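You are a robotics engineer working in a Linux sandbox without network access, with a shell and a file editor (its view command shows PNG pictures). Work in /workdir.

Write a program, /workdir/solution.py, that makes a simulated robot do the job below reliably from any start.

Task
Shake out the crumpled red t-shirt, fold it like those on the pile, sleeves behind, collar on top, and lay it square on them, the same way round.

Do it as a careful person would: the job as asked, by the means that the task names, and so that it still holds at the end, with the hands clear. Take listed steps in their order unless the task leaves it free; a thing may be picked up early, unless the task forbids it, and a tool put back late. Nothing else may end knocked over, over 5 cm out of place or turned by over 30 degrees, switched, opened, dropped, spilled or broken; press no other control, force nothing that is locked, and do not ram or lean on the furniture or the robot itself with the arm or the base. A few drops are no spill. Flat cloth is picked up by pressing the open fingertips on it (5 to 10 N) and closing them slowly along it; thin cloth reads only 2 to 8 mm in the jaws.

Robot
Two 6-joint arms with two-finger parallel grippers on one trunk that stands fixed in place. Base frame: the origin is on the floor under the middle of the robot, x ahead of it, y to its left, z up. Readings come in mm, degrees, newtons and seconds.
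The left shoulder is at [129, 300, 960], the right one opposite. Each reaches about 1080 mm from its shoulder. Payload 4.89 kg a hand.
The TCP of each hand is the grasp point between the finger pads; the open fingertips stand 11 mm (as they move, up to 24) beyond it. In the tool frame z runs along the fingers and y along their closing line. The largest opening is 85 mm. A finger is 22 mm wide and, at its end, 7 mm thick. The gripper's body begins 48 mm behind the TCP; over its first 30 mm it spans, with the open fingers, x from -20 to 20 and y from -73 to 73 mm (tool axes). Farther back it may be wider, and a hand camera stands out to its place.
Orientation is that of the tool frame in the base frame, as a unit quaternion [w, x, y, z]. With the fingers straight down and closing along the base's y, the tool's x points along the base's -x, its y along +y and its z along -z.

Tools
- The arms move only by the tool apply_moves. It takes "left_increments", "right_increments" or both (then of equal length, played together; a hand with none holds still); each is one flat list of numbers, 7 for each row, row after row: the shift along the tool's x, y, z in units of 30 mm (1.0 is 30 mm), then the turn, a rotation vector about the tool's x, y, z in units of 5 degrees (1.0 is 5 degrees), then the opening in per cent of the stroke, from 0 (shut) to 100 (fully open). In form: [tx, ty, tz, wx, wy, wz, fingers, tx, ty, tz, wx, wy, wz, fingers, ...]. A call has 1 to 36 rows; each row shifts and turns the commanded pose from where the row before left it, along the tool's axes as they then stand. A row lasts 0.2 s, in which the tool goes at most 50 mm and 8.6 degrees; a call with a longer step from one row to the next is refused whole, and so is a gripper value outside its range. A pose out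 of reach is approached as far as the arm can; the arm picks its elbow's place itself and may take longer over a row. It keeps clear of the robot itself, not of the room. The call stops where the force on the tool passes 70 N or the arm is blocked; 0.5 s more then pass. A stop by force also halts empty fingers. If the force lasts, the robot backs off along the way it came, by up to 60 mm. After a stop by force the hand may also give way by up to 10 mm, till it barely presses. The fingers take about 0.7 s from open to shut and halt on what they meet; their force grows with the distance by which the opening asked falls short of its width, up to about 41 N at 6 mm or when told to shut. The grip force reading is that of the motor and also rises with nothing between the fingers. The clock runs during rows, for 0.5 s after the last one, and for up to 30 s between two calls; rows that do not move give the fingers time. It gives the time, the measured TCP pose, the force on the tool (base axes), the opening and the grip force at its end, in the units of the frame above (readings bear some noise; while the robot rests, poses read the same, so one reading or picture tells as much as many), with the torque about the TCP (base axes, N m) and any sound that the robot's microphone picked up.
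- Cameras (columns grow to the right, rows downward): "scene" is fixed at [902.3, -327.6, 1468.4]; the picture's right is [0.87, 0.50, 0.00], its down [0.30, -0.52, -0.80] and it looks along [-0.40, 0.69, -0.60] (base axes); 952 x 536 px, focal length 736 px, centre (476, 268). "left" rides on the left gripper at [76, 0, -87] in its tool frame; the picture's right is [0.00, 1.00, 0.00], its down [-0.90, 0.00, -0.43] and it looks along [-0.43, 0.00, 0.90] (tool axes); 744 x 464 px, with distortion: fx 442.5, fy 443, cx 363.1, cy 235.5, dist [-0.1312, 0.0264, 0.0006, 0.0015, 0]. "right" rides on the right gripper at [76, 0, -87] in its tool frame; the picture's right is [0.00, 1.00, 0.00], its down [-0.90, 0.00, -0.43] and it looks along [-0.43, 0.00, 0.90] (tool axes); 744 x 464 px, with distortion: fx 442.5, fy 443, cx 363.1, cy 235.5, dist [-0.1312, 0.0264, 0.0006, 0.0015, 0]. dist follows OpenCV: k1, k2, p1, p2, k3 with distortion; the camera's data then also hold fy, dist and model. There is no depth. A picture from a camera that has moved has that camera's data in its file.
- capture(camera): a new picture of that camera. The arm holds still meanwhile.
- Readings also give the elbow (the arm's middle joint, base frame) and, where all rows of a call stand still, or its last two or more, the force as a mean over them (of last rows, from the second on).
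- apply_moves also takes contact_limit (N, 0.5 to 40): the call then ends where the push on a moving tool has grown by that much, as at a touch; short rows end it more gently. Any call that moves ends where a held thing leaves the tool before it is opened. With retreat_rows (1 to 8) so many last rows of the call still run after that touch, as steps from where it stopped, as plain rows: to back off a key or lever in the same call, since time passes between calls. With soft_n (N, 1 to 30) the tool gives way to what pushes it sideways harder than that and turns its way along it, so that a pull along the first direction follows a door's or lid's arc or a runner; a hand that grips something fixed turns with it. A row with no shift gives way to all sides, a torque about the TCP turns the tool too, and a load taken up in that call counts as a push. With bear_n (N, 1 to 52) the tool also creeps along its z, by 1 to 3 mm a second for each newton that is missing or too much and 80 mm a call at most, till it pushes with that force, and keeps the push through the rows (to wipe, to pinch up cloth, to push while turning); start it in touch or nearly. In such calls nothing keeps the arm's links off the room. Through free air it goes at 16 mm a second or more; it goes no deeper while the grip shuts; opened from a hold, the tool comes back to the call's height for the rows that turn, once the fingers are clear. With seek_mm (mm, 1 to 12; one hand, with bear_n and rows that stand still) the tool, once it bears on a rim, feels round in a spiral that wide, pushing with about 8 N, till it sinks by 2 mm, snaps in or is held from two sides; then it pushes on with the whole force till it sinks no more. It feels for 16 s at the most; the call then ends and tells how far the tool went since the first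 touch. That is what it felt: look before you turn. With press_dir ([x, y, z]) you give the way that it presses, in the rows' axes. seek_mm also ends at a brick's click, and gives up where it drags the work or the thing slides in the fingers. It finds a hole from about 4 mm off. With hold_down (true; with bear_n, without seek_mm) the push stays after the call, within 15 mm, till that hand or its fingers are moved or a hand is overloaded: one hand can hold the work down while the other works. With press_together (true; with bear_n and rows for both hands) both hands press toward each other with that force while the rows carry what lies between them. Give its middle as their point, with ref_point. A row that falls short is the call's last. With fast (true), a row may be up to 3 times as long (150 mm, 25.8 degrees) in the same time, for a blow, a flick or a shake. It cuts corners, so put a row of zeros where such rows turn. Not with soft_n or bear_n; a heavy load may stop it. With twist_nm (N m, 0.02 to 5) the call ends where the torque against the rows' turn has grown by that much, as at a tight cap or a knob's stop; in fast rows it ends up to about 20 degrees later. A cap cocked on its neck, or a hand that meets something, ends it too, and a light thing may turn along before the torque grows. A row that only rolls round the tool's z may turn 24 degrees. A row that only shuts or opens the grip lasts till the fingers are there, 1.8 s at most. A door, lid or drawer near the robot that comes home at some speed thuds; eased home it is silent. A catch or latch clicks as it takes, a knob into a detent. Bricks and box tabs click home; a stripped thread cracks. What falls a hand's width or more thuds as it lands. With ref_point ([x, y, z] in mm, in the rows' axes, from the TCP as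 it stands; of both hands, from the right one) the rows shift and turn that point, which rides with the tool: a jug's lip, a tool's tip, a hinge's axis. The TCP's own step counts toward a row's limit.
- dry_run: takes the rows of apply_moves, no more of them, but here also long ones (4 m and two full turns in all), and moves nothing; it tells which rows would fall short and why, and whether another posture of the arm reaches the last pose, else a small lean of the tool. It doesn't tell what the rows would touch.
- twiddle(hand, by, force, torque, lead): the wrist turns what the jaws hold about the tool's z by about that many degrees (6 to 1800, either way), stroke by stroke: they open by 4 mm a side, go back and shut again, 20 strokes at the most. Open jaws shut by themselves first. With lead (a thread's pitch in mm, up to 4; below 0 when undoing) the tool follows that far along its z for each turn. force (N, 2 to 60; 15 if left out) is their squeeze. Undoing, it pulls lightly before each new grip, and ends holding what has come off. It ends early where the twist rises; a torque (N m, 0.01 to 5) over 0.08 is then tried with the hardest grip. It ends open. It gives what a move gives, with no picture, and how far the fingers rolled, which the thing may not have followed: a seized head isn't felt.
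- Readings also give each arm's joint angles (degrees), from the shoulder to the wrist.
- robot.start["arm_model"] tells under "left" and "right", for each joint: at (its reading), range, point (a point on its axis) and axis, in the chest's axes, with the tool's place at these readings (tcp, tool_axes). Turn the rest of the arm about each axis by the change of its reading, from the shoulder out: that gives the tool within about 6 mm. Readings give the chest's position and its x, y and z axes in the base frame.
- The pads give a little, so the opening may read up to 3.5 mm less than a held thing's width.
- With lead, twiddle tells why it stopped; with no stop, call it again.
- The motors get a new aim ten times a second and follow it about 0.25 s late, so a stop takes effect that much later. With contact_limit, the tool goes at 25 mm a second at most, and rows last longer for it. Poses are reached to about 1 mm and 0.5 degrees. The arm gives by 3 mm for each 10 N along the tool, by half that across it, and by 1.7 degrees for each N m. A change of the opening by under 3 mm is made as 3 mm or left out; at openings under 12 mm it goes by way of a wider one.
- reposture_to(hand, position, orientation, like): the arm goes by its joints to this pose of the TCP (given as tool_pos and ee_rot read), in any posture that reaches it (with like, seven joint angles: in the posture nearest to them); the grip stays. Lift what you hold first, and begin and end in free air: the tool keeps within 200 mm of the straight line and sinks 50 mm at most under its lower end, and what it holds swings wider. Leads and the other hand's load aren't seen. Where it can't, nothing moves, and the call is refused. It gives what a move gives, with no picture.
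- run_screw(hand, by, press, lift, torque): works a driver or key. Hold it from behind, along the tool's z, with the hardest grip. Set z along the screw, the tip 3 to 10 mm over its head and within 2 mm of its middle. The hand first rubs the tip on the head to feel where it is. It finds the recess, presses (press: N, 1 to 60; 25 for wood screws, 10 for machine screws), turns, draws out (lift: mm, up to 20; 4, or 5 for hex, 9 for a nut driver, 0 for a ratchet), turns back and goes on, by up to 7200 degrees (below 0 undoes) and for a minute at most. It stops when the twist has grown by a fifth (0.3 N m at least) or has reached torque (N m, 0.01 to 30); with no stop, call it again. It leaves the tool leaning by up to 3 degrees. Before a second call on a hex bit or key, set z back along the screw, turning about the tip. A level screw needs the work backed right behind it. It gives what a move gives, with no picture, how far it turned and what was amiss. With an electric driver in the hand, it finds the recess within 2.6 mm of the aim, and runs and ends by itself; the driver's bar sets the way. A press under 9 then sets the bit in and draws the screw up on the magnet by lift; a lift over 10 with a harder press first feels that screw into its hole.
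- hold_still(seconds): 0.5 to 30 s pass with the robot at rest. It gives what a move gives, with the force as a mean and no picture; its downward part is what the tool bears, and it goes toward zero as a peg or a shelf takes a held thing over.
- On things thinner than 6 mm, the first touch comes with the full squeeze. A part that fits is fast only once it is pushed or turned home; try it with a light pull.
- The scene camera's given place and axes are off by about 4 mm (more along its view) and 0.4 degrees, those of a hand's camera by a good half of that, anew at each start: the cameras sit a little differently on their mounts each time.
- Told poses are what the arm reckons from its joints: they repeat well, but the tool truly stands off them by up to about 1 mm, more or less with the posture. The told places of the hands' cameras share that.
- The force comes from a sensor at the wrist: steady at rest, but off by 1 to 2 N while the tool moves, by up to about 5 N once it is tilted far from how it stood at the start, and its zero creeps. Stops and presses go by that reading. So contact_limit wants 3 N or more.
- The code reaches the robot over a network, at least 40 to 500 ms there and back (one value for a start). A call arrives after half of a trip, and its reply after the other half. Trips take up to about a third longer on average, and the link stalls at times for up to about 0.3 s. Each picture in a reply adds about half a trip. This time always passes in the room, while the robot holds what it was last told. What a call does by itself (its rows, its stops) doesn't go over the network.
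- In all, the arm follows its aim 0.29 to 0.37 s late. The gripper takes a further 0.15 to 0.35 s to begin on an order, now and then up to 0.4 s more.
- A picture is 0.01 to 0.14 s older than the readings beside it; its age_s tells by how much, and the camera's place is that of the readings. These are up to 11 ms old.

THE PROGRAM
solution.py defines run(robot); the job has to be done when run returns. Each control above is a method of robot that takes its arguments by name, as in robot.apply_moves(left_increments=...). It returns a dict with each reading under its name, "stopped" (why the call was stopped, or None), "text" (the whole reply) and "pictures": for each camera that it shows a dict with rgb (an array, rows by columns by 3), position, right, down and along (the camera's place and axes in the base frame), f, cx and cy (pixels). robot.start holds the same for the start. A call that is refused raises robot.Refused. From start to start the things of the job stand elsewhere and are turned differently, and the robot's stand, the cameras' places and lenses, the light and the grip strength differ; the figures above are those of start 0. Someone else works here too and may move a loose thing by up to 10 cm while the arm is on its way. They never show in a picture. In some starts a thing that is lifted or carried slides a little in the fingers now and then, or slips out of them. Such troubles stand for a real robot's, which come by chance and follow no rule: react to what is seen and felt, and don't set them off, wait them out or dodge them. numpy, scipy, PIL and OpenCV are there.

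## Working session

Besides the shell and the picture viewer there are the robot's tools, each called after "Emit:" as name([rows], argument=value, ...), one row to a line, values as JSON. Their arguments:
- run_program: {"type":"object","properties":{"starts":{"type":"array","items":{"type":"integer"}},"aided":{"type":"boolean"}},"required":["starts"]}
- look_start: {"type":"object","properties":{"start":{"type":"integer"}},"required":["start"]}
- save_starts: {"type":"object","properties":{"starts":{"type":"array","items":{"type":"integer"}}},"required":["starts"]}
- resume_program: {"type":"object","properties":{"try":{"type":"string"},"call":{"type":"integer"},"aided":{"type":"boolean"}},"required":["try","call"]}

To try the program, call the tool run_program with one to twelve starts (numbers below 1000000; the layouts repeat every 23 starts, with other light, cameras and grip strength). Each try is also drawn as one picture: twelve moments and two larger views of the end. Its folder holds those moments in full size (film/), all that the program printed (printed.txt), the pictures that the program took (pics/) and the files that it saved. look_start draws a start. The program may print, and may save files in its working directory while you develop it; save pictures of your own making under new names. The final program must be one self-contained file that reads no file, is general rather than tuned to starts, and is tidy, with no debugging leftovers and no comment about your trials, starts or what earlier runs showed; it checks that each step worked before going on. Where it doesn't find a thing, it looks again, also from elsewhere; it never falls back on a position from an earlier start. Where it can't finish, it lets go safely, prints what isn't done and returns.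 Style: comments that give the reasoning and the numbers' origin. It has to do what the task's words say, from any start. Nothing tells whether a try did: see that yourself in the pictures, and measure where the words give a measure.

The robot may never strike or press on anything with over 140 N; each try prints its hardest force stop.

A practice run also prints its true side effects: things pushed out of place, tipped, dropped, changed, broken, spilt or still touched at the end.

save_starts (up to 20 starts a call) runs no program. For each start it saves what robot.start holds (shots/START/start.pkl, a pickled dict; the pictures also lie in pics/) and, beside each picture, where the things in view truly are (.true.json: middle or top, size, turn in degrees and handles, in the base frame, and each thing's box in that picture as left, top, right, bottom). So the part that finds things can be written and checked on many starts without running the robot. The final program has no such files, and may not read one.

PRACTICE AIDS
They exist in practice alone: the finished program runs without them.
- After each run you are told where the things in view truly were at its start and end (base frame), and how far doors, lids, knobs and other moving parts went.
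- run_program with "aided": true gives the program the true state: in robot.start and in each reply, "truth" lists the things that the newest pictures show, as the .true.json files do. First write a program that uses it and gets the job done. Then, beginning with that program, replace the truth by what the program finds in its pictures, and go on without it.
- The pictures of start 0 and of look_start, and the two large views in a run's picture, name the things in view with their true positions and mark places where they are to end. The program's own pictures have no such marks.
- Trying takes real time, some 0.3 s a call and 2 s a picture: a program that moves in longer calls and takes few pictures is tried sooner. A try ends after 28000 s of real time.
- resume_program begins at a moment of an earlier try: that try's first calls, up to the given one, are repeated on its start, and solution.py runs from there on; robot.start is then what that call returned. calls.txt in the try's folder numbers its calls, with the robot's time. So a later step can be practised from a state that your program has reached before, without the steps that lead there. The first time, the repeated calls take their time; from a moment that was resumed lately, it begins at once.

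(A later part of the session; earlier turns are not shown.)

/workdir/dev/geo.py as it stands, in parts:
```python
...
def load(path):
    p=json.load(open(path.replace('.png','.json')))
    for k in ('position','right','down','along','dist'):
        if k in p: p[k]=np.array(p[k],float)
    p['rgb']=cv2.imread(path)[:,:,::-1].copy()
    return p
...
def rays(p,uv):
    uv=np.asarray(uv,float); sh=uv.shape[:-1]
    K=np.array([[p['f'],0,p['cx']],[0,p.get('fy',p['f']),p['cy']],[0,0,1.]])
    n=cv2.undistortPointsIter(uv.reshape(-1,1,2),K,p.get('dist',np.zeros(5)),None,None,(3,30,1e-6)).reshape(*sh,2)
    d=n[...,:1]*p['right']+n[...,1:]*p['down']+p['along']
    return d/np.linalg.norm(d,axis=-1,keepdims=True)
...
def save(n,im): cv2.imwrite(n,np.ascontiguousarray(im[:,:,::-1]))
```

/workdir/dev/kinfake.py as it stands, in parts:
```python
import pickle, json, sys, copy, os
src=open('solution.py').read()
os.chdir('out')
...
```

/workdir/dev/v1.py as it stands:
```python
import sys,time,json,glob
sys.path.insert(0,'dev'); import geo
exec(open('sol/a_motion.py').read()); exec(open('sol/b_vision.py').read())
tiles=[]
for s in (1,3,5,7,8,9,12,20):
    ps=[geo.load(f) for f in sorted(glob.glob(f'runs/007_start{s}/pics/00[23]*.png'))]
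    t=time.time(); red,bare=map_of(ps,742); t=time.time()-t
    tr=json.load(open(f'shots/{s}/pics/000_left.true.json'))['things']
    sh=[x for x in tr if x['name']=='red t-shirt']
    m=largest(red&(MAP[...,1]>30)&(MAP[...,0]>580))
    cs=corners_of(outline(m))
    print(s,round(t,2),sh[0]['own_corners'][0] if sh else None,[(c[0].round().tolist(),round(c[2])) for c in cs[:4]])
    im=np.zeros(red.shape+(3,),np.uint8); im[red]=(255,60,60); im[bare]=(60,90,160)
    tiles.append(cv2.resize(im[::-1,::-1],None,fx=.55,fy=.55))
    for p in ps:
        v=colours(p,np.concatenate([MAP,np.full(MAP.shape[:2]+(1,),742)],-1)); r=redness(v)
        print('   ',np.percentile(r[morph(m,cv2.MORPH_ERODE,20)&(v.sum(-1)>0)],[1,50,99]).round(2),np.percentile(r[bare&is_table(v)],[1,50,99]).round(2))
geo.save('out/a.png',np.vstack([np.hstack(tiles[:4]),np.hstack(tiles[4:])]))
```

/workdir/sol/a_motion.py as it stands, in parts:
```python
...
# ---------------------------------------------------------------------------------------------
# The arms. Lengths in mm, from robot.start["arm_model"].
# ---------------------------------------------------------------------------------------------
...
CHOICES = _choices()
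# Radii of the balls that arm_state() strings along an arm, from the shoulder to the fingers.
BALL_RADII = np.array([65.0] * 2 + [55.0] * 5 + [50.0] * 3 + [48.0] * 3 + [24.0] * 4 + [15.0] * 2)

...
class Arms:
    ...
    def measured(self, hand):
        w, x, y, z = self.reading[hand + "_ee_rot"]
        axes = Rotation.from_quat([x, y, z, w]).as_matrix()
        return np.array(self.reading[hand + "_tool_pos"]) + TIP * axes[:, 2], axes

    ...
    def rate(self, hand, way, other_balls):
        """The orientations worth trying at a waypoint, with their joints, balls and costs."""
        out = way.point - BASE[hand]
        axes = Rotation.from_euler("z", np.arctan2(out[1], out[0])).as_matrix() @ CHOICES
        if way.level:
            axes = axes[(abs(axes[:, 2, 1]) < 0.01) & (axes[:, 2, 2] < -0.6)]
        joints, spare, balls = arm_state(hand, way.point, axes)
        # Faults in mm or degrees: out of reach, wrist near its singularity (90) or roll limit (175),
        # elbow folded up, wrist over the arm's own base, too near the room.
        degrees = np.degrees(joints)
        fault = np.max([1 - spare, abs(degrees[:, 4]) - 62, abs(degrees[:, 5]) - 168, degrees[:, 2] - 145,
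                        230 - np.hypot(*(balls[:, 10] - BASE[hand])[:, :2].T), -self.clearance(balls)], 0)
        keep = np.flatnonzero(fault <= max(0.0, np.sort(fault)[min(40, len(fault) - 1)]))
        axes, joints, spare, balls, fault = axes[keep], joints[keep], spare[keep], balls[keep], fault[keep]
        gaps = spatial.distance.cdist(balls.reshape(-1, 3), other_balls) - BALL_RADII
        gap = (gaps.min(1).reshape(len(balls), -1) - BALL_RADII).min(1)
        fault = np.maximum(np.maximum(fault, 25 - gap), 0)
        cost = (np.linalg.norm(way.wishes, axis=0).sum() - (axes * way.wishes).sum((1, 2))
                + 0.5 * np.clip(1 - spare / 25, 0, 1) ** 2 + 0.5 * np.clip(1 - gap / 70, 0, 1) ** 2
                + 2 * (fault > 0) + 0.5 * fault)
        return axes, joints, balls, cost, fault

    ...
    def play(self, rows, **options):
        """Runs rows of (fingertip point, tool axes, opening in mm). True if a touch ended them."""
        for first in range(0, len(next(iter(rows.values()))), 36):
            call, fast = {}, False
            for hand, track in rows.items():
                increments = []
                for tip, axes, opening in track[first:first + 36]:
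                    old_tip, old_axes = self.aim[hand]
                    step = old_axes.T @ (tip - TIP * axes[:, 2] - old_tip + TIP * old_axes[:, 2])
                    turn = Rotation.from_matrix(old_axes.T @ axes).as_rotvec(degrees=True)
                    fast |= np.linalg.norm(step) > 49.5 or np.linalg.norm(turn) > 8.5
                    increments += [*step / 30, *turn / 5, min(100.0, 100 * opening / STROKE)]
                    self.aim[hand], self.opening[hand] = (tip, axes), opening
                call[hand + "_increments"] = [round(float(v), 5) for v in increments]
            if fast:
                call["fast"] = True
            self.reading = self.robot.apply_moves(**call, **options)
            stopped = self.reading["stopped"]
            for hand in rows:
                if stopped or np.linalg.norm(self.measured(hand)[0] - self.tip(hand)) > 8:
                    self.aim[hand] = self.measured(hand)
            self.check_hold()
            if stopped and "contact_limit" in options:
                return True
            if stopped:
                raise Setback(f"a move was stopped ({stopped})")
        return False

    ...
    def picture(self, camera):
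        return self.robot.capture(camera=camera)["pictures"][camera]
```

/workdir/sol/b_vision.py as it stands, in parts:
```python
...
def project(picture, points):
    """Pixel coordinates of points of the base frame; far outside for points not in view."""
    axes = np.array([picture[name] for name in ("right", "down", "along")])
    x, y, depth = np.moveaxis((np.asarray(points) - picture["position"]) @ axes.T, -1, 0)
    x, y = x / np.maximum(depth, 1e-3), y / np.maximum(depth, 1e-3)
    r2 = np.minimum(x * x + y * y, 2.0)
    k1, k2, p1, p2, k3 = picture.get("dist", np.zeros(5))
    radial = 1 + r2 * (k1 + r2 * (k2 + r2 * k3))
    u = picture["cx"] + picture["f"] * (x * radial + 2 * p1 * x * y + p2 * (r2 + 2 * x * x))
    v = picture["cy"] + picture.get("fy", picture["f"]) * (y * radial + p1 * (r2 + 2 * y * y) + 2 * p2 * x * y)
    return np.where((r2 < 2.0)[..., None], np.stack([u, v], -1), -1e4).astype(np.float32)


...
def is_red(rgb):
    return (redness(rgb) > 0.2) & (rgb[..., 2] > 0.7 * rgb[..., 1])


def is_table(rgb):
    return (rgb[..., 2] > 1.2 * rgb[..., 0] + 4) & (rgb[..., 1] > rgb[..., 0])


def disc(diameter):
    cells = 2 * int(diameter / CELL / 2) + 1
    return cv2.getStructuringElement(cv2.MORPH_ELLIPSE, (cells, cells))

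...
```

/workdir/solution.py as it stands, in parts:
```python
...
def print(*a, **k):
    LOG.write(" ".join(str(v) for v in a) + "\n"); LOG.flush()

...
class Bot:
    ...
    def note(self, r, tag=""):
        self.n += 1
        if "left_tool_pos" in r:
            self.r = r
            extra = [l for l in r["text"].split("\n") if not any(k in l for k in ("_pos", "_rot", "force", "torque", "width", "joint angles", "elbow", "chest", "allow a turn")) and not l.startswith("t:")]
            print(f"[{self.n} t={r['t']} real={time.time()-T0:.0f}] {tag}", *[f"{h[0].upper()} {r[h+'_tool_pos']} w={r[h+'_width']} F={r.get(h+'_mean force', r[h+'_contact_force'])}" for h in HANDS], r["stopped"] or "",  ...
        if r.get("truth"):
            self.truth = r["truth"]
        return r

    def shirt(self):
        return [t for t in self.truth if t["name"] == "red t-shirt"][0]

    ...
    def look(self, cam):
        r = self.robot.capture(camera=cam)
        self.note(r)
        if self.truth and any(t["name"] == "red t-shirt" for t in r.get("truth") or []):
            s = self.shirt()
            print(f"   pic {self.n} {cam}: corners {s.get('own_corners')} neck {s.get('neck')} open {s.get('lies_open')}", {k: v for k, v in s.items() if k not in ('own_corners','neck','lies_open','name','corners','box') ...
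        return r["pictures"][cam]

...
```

View /workdir/out/a.png

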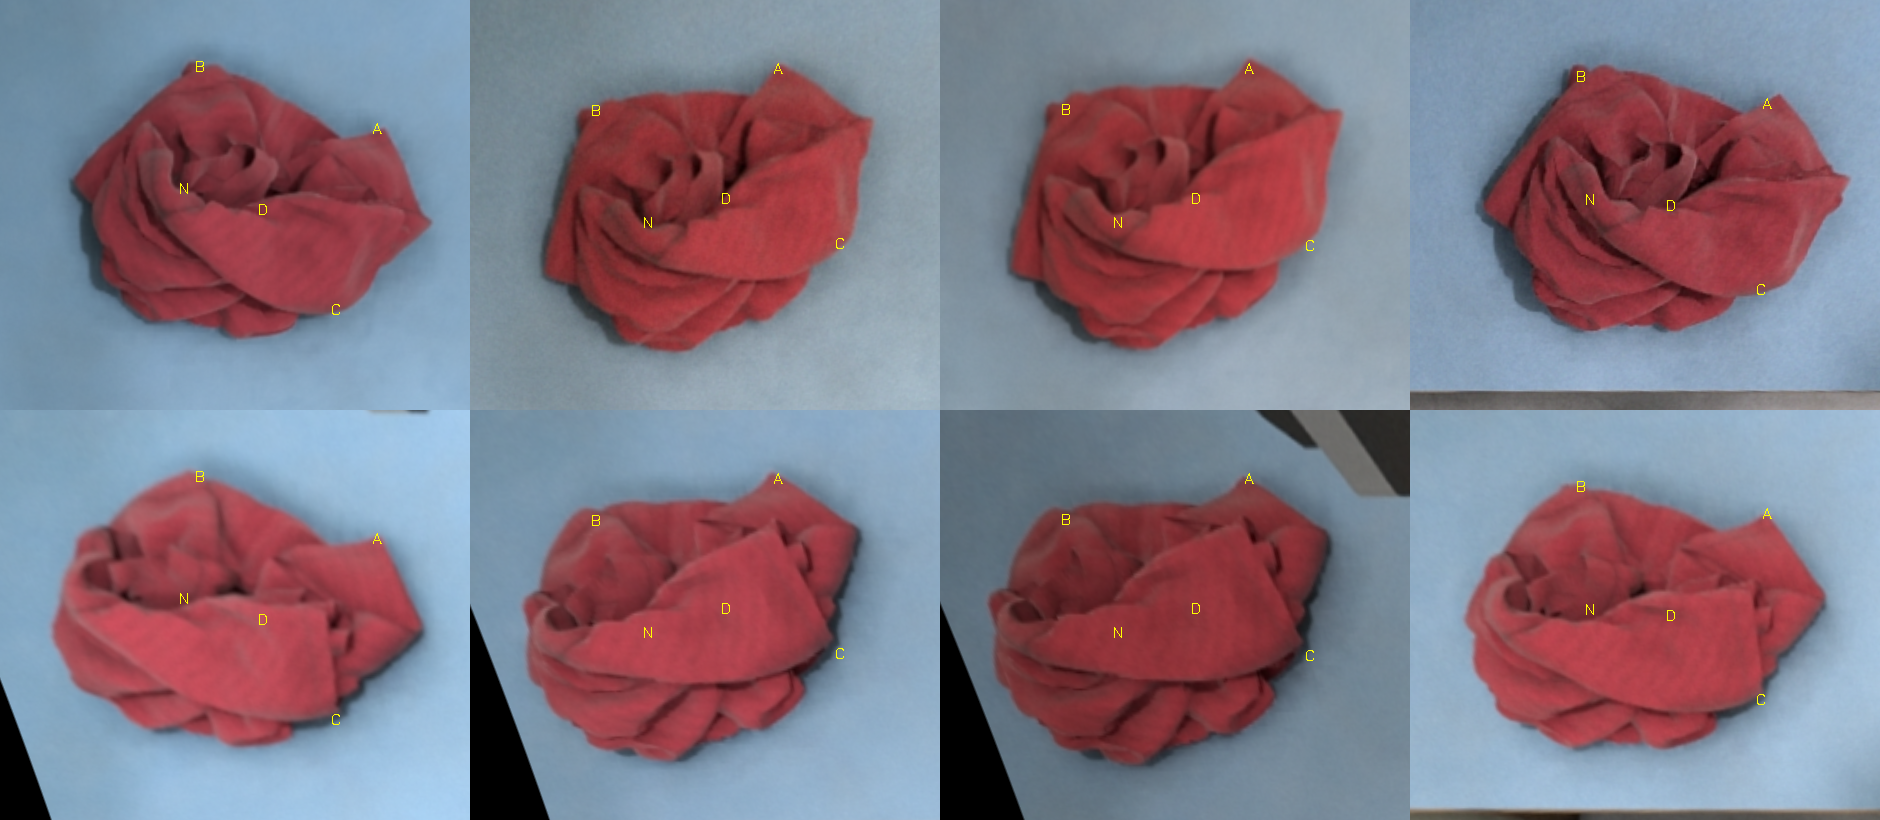

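```bash
cd /workdir && cat > dev/fake.py <<'EOF'
"""Offline stand-in: kinematic arms, one-layer projective-dynamics cloth without self-collision, crude renderer."""
import numpy as np, cv2, json, pickle, sys, os, time
import scipy.sparse as sp
from scipy.spatial import Delaunay
from scipy.spatial.transform import Rotation
ROOT=os.path.dirname(os.path.dirname(os.path.abspath(__file__)))
sys.path.insert(0,ROOT+'/dev'); import geo
M={}; exec(open(ROOT+'/sol/a_motion.py').read(),M)
HANDS=('left','right')
HALF=np.array(json.load(open(ROOT+'/dev/half.json')),float)   # (across, up) from hem middle round to the back of the neck
def mesh(h=24):
    poly=np.vstack([HALF,(HALF*[-1,1])[-2:0:-1]])
    B=[]
    for a,b in zip(poly,np.roll(poly,-1,0)):
        n=max(1,round(np.linalg.norm(b-a)/h)); B+=[a+(b-a)*k/n for k in range(n)]
    P=poly.astype(np.float32)
    I=[(x+(h/2 if j%2 else 0),y) for j,y in enumerate(np.arange(0,760,h*.866)) for x in np.arange(-20*h,20*h,h)]
    I=[p for p in I if cv2.pointPolygonTest(P,(float(p[0]),float(p[1])),True)>h*.55]
    U=np.array(B+I); T=Delaunay(U).simplices
    T=np.array([t for t in T if cv2.pointPolygonTest(P,tuple(map(float,U[t].mean(0))),True)>1])
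    return U,T
class Cloth:
    h=0.01
    def __init__(s):
        s.U,s.T=mesh(); n=s.n=len(s.U)
        ed={}
        for t in s.T:
            for k in range(3): ed.setdefault(tuple(sorted((t[k],t[(k+1)%3]))),[]).append(t[(k+2)%3])
        E=np.array(list(ed)); m=len(E)
        s.C=sp.csr_matrix((np.tile([1.,-1.],m),E.ravel(),np.arange(0,2*m+1,2)),(m,n)); s.Ct=s.C.T.tocsr()
        s.L=np.linalg.norm(s.C@s.U,axis=1); s.k=250.
        rows=[]
        K=np.zeros((n,n))
        for (a,b),o in ed.items():
            if len(o)==2:
                ix=[a,b,*o]; w=np.linalg.svd(np.c_[s.U[ix]-s.U[a],np.ones(4)].T)[2][-1]
                K[np.ix_(ix,ix)]+=np.outer(w,w)*0.5
        s.K=K+s.k*(s.Ct@s.C).toarray(); s.Ks=sp.csr_matrix(s.K)
        s.X=np.c_[s.U,np.zeros(n)]; s.V=np.zeros((n,3)); s.pins={}; s.factor(); s.xi=np.zeros((n,3))
    def factor(s):
        s.pw=np.zeros(s.n)
        for ix,_ in s.pins.values(): s.pw[ix]=2000
        s.Ai=np.linalg.inv(np.eye(s.n)+s.K+np.diag(s.pw)).astype(np.float32)
    def step(s,targets,ground):
        h=s.h; X=s.X
        v=(s.V+[0,0,-9810*h])*(1-h*1.5)*h
        Pn=np.zeros_like(X)
        for k,(ix,_) in s.pins.items(): Pn[ix]=targets[k]-X[ix]
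        gap=X[:,2]-ground(X); c=(gap<12)&(gap>-45)&(s.pw==0); gp=np.maximum(gap[c],-2)
        b0=v-s.Ks@X+s.pw[:,None]*Pn; d=v.copy(); d[c,2]=np.maximum(d[c,2],-gp)
        xi=s.xi; xi[~c]=0
        for it in range(6):
            e=s.C@(X+d); e*=(s.k*s.L/np.sqrt((e*e).sum(1)+1e-9))[:,None]
            b=b0+s.Ct@e
            d=(s.Ai@(b+xi).astype(np.float32)).astype(float)
            if c.any():
                q=xi[c]; dc=d[c]
                q[:,2]=np.maximum(0,q[:,2]-1.6*(dc[:,2]+gp))
                q[:,:2]-=1.6*dc[:,:2]; t=np.sqrt((q[:,:2]**2).sum(1))+1e-9
                q[:,:2]*=np.minimum(1,0.9*q[:,2]/t)[:,None]; xi[c]=q
        s.X=X+d; s.V=d/h
class Fake:
    class Refused(Exception): pass
    def __init__(s,i,out,aided=True,slip=0,seed=0,mirror=False,shove=False):
        s.out=out; os.makedirs(out,exist_ok=True); s.rng=np.random.default_rng(seed*1000+i); s.slip=slip; s.aided=aided; s.shove=shove
        for f in os.listdir(out): os.remove(out+'/'+f)
        s.start=pickle.load(open(f'{ROOT}/shots/{i}/start.pkl','rb'))
        th={}
        for c in ('left','right','scene'):
            for t in json.load(open(f'{ROOT}/shots/{i}/pics/000_{c}.true.json'))['things']: th[t['name'],t['centre'][2]>760]=t
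        s.pile=np.array(th['folded red t-shirt',True]['centre'],float); sh=[t for k,t in th.items() if k[0]=='red t-shirt'][0]
        s.ty=(s.pile[1]-167,s.pile[1]+1033); s.r={k:v for k,v in s.start.items() if k not in('pictures','arm_model')}; s.t=0; s.n=0
        s.pose={}; s.op={}
        for h in HANDS:
            w,x,y,z=s.r[h+'_ee_rot']; s.pose[h]=(np.array(s.r[h+'_tool_pos'],float),Rotation.from_quat([x,y,z,w]).as_matrix()); s.op[h]=85.
        s.cam={k:dict(v) for k,v in s.start['pictures'].items()}; s.rel={}; s.rays={}
        for k,p in s.cam.items():
            for a in('position','right','down','along'): p[a]=np.array(p[a],float)
            A=np.array([p['right'],p['down'],p['along']]).T
            H,W=p['rgb'].shape[:2]; uv=np.stack(np.meshgrid(np.arange(W),np.arange(H)),-1).astype(float)
            if 'dist' in p: p['dist']=np.array(p['dist'],float)
            s.rays[k]=(geo.rays(p,uv)@A).astype(np.float32)
            if k in HANDS: q,R=s.pose[k]; s.rel[k]=(R.T@(p['position']-q),R.T@A)
        c=s.c=Cloth(); s.w={h:0 for h in HANDS}
        # heap: the flat shirt wound round its middle, with the hem corner left flat
        A=np.array(sh['own_corners'][0][:2]); cen=np.array(sh['centre'][:2]); bis=np.arctan2(*(cen-A)[::-1])+np.radians(51)
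        sg=-1 if mirror else 1
        u=(c.U-[sg*HALF[1,0],0])*[-sg,1]; a=(u[:,0]+u[:,1])/2**.5; b=(u[:,0]-u[:,1])/2**.5*sg
        tri=lambda x,lo,hi:hi-np.abs((x-lo)%(2*(hi-lo))-(hi-lo))
        r=np.hypot(a,b); q=np.c_[np.where(a<190,a,tri(a,60,190)),tri(b,-190,70)]
        q[:,1]=np.where(a>70,q[:,1],b); dd=q-[125,-60]; rr=np.linalg.norm(dd,axis=1); q=np.where(((rr>105)&(r>75))[:,None],[125,-60]+dd*(105/np.maximum(rr,1))[:,None],q)
        Rz=np.array([[np.cos(bis),-np.sin(bis)],[np.sin(bis),np.cos(bis)]])
        c.X=np.c_[A+(q-[10,0])@Rz.T,742+np.clip(r-80,0,None)*.08]; s.sleep=True; s.warn=set()
        s.corner=[np.linalg.norm(c.U-p,axis=1).argmin() for p in ([sg*HALF[1,0],0],[-sg*HALF[1,0],0],[-sg*400,600],[sg*400,600],HALF[-1])]
        if aided: s.start['truth']=s.truth()
    def truth(s):
        P=s.c.X[s.corner].round().tolist()
        return [dict(name='red t-shirt',centre=s.c.X.mean(0).round().tolist(),own_corners=P[:4],neck=P[4],lies_open=0),dict(name='folded red t-shirt',centre=s.pile.tolist(),yaw=-90,size=[286,372,20])]
    def ground(s,X):
        g=np.where((X[:,0]>590)&(X[:,1]>s.ty[0]),742.,0)
        return np.where((abs(X[:,0]-s.pile[0]+8)<178)&(abs(X[:,1]-s.pile[1])<143),781.,g)
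    def sim(s,new,dt):
        c=s.c; n=max(1,round(dt/c.h)); old=dict(s.pose); s.t+=dt
        for k in range(n):
            if s.sleep and not c.pins: break
            f=(k+1)/n; tg={}
            for h,(ix,loc) in c.pins.items():
                (p,R),(p2,R2)=old[h],new.get(h,old[h]); tg[h]=(p+loc@R.T)*(1-f)+(p2+loc@R2.T)*f
            c.step(tg,s.ground)
        s.sleep=not c.pins and (s.sleep or np.percentile(abs(c.V),98)<15)
        s.pose.update(new)
    def jaws(s,h,op):
        c=s.c; p,R=s.pose[h]; was=s.op[h]; s.op[h]=op
        if op<s.__dict__.setdefault('top',{}).get(h,85)-1e-6 and op>0.5: return
        if op>0.5:
            s.top[h]=op
            if h in c.pins and op>8: del c.pins[h]; c.factor(); s.sleep=False
        elif was>0.5:
            o=s.top.get(h,85); s.top[h]=0; l=(c.X-p)@R
            onsurf=p[2]+24*R[2,2]<s.ground((p+24*R[:,2])[None])[0]+12
            m=(abs(l[:,0])<(18 if onsurf else 16))&(abs(l[:,1])<max(o/2,16))&(l[:,2]>-45)&(l[:,2]<(45 if onsurf else 30))
            ix=np.flatnonzero(m)
            if len(ix):
                loc=l[ix].copy(); loc[:,2]=np.minimum(loc[:,2],24)-(np.maximum(o/2-abs(loc[:,1]),0) if onsurf else 0); loc[:,1]=0
                c.pins[h]=(ix,loc); c.factor()
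                from scipy.cluster.hierarchy import fclusterdata
                s.w[h]=(4 if onsurf else 2.5)*(fclusterdata(c.U[ix],60,'distance').max() if len(ix)>1 else 1)
    def check(s,h):
        p,R=s.pose[h]; j,sl,b=M['arm_state'](h,p+24*R[:,2],R[None]); j=np.degrees(j[0]); b=b[0]; r=M['BALL_RADII']
        o=HANDS[h=='left']; p2,R2=s.pose[o]; b2=M['arm_state'](o,p2+24*R2[:,2],R2[None])[2][0]
        gap=(np.linalg.norm(b[:,None]-b2,axis=-1)-r[:,None]-r).min()
        for k,v in dict(reach=sl[0]<-1,roll=abs(j[5])>175,sing=abs(j[4])>72,wall=(b[:,1]+r).max()>s.ty[1],arms=gap<10,low=(b[:-2,2]-r[:-2]-s.ground(b[:-2])).min()<-2,tip=p[2]+24*R[2,2]<s.ground((p+24*R[:,2])[None])[0]-4).items():
            if v and (s.n,h,k) not in s.warn: s.warn.add((s.n,h,k)); sys.stderr.write(f'  WARN call {s.n} {h} {k} {(p+24*R[:,2]).round()} j={j.round()} slack={sl[0]:.0f} gap={gap:.0f}\n')
    def read(s,stopped=None):
        for h in HANDS:
            p,R=s.pose[h]; x,y,z,w=Rotation.from_matrix(R).as_quat()
            s.r.update({h+'_ee_rot':[w,x,y,z],h+'_tool_pos':p.round(1).tolist(),h+'_width':s.w[h] if h in s.c.pins else round(s.op[h],1),h+'_contact_force':[0,0,0]})
        s.r.update(t=round(s.t,1),stopped=stopped,text=''); return dict(s.r)
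    def apply_moves(s,fast=False,contact_limit=None,bear_n=None,press_dir=None,**k):
        s.n+=1; rows={h:np.reshape(k[h+'_increments'],(-1,7)) for h in HANDS if h+'_increments' in k}
        n=len(next(iter(rows.values()))); assert all(len(r)==n for r in rows.values()) and 1<=n<=36
        for r in rows.values():
            if (np.linalg.norm(r[:,:3],axis=1)*30>(150 if fast else 50)).any() or (np.linalg.norm(r[:,3:6],axis=1)*5>(25.8 if fast else 8.6)).any() or (r[:,6]<0).any() or (r[:,6]>100).any(): raise s.Refused('row too long')
        stop=None
        for j in range(n):
            new={}
            for h,r in rows.items():
                p,R=s.pose[h]; new[h]=(p+R@r[j,:3]*30,R@Rotation.from_rotvec(r[j,3:6]*5,degrees=True).as_matrix())
            s.sim(new,0.2)
            for h,r in rows.items(): s.jaws(h,r[j,6]*.85); s.check(h)
            for h in list(s.c.pins):
                if s.slip and s.pose[h][0][2]>850 and s.rng.random()<s.slip: del s.c.pins[h]; s.c.factor(); s.sleep=False; stop='slipped'; sys.stderr.write(f'  SLIP {h} call {s.n}\n')
            if contact_limit:
                for h in rows:
                    p,R=s.pose[h]; tp=p+24*R[:,2]
                    if tp[2]-11*abs(R[2,0])<s.ground(tp[None])[0]+2.5: stop='touch'
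                if len(s.c.pins)==2:
                    (a,la),(b,lb)=s.c.pins['left'],s.c.pins['right']
                    if (np.linalg.norm(s.c.X[a][:,None]-s.c.X[b],axis=-1)-np.linalg.norm(s.c.U[a][:,None]-s.c.U[b],axis=-1)).max()>4: stop='touch'
            if stop: break
        s.sim({},0.8); s.snap()
        return s.read(stop)
    def hold_still(s,seconds): s.n+=1; s.sim({},seconds+.3); return s.read()
    def snap(s):
        al=np.array([-.55,.25,-.5]); al/=np.linalg.norm(al); ri=np.cross(al,[0,0,1.]); ri/=np.linalg.norm(ri)
        p=dict(position=np.array([780,100,1050])-al*1900,along=al,right=ri,down=np.cross(al,ri),f=560,cx=230,cy=190)
        im=np.full((380,460,3),200,np.uint8)
        cv2.fillConvexPoly(im,geo.project(p,[[590,s.ty[0],740],[1290,s.ty[0],740],[1290,s.ty[1],740],[590,s.ty[1],740]]).astype(np.int32),(110,150,190))
        s.draw(im,p,True); cv2.putText(im,f'{s.n} t={s.t:.0f}',(3,14),0,.5,(0,0,0),1); geo.save(f'{s.out}/v{s.n:03d}.png',im)
    def draw(s,im,p,arms,skip=None):
        def poly(P,col):
            uv=geo.project(p,P)
            if (uv>-5000).all() and (abs(uv)<5000).all(): cv2.fillPoly(im,[(uv*16).astype(np.int32)],col,cv2.LINE_AA,4)
        top=[(-178,143)]+[(y-HALF[:,1].max()+174,x) for x,y in HALF if x<=143 and y>300]
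        top=top[:1]+[(np.interp(143,HALF[::-1][:5,0],HALF[::-1][:5,1])-HALF[:,1].max()+174,143)]+top[1:]; top+=[(a,-b) for a,b in top[::-1]]
        for z in (742,760,779): poly([[s.pile[0]-5+a,s.pile[1]+b,z] for a,b in top],(190,55,65) if z==779 else (150,40,50))
        X=s.c.X; T=s.c.T; nr=np.cross(X[T[:,1]]-X[T[:,0]],X[T[:,2]]-X[T[:,0]]); nr/=np.linalg.norm(nr,axis=1)[:,None]+1e-9
        cen=X[T].mean(1); items=[]; uv=geo.project(p,X); uc=s.c.U[T].mean(1)
        dist=np.linalg.norm(cen-p['position'],axis=1)-np.where(cen[:,2]<800,uc[:,1]*.03,0); sh=.7+.3*abs(nr[:,2])
        front=((p['position']-cen)*nr).sum(1)>0; neck=np.hypot(uc[:,0],uc[:,1]-HALF[:,1].max())<85
        for k in range(len(T)):
            if (abs(uv[T[k]])<4000).all(): items.append((dist[k],0,(uv[T[k]]*16).astype(np.int32),tuple(float(v)*sh[k]*(.7 if front[k] and neck[k] else 1) for v in (195,55,68))))
        for h in HANDS:
            q,R=s.pose[h]; b=M['arm_state'](h,q+24*R[:,2],R[None])[2][0]; r=M['BALL_RADII']
            L=list(zip(b[:-2],r[:-2]*.9)) if h!=skip else []
            o=s.op[h]/2+5
            L+=[(q+R@[0,sg*(o+max(0,-z-15)*.5),z],9) for sg in(-1,1) for z in np.arange(-45,16 if o<40 else 6,5)]
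            for c,rad in L:
                d=(c-p['position'])@p['along']; u=geo.project(p,c)
                if d>20 and (abs(u)<4000).all(): items.append((np.linalg.norm(c-p['position']),1,(tuple(int(v) for v in u),int(rad*p['f']/d)),(60,60,60) if h=='left' else (90,90,90)))
        for d,kind,g,col in sorted(items,key=lambda i:-i[0]):
            if kind: cv2.circle(im,g[0],g[1],col,-1)
            else: cv2.fillConvexPoly(im,g,col,cv2.LINE_8,4)
    def capture(s,camera):
        s.n+=1; s.sim({},.45); p=dict(s.cam[camera])
        if camera in HANDS:
            q,R=s.pose[camera]; o,A=s.rel[camera]; p['position']=q+R@o; p['right'],p['down'],p['along']=(R@A).T
        d=s.rays[camera]@np.array([p['right'],p['down'],p['along']],np.float32); t=(740-p['position'][2])/np.minimum(d[...,2],-1e-6)
        x=p['position'][0]+t*d[...,0]; y=p['position'][1]+t*d[...,1]
        im=np.full(d.shape[:2]+(3,),(170,172,160),np.uint8); im[(x>590)&(x<1290)&(y>s.ty[0])&(y<s.ty[1])]=(110,150,185)
        s.draw(im,p,True,camera); p['rgb']=im; geo.save(f'{s.out}/{s.n:03d}_{camera}.png',im)
        json.dump({k:(v.tolist() if hasattr(v,'tolist') else v) for k,v in p.items() if k!='rgb'},open(f'{s.out}/{s.n:03d}_{camera}.json','w'))
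        r=dict(stopped=None,text='',pictures={camera:p})
        if s.aided: r['truth']=s.truth()
        return r
if __name__=='__main__':
    opts=dict(a.split('=') for a in sys.argv[1:] if '=' in a); opts={k:eval(v) for k,v in opts.items()}
    src=open(ROOT+'/solution.py').read()
    for i in [a for a in sys.argv[1:] if '=' not in a]:
        t=time.time(); out=f'{ROOT}/out/f{i}'; f=Fake(int(i),out,**opts); os.chdir(out); G={}; exec(compile(src,'solution.py','exec'),G); G['run'](f)
        X=f.c.X; print(f'start {i}: t={f.t:.0f} real={time.time()-t:.0f} x {np.percentile(X[:,0]-f.pile[0],[0,100]).round()} y {np.percentile(X[:,1]-f.pile[1],[0,100]).round()} neck {(X[f.corner[4]]-f.pile).round()}',flush=True)
EOF
echo '[[0,0],[228,0],[228,460],[285,440],[356,555],[228,655],[75,692],[45,680],[0,677]]' > dev/half.json
python3 - <<'EOF'
import sys,time; sys.path.insert(0,'/workdir/dev')
from fake import *
c=Cloth(); print(c.n,len(c.T))
c.X=np.c_[c.U+[900,0],np.full(c.n,742.)]
i=np.linalg.norm(c.U-[228,0],axis=1).argsort()[:2]; c.pins['l']=(i,None); c.factor(); p=c.X[i].copy()
t=time.time()
for k in range(400):
    c.step({'l':p+[0,0,min(k*4.5,900)]},lambda X:np.full(len(X),742.))
    if k%50==49: print(k,(c.X[i,2].max()-c.X[:,2].min()).round(),c.X[:,2].min().round(),np.ptp(c.X,axis=0).round(),abs(c.V).max().round())
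print(time.time()-t)
EOF
```

```text
721 1330
49 221.0 742.0 [709. 719. 221.] 450.0
99 446.0 742.0 [704. 619. 446.] 696.0
149 666.0 746.0 [652. 400. 666.] 685.0
199 765.0 872.0 [649. 399. 765.] 539.0
249 771.0 871.0 [594. 444. 771.] 257.0
299 779.0 863.0 [413. 537. 779.] 351.0
349 778.0 864.0 [291. 474. 778.] 244.0
399 789.0 853.0 [276. 294. 789.] 240.0
0.528357744216919
```

```bash
cd /workdir && python3 - <<'EOF'
s=open('sol/b_vision.py').read()
s=s.replace('''def is_table(rgb):
    return (rgb[..., 2] > 1.2 * rgb[..., 0] + 4) & (rgb[..., 1] > rgb[..., 0])
''','''def is_table(rgb):
    """Blueness is judged against the table's own in this picture: the cameras' casts differ."""
    blueness = (rgb[..., 2] - rgb[..., 0]) / (rgb[..., 2] + rgb[..., 0] + 10.0)
    seen = (rgb.sum(-1) > 0) & ~is_red(rgb)
    own = np.percentile(blueness[seen], 85) if seen.any() else 1.0
    return seen & (blueness > own - 0.085)
''')
open('sol/b_vision.py','w').write(s)
EOF
python3 dev/v1.py >/dev/null
```

```text
(no output)
```

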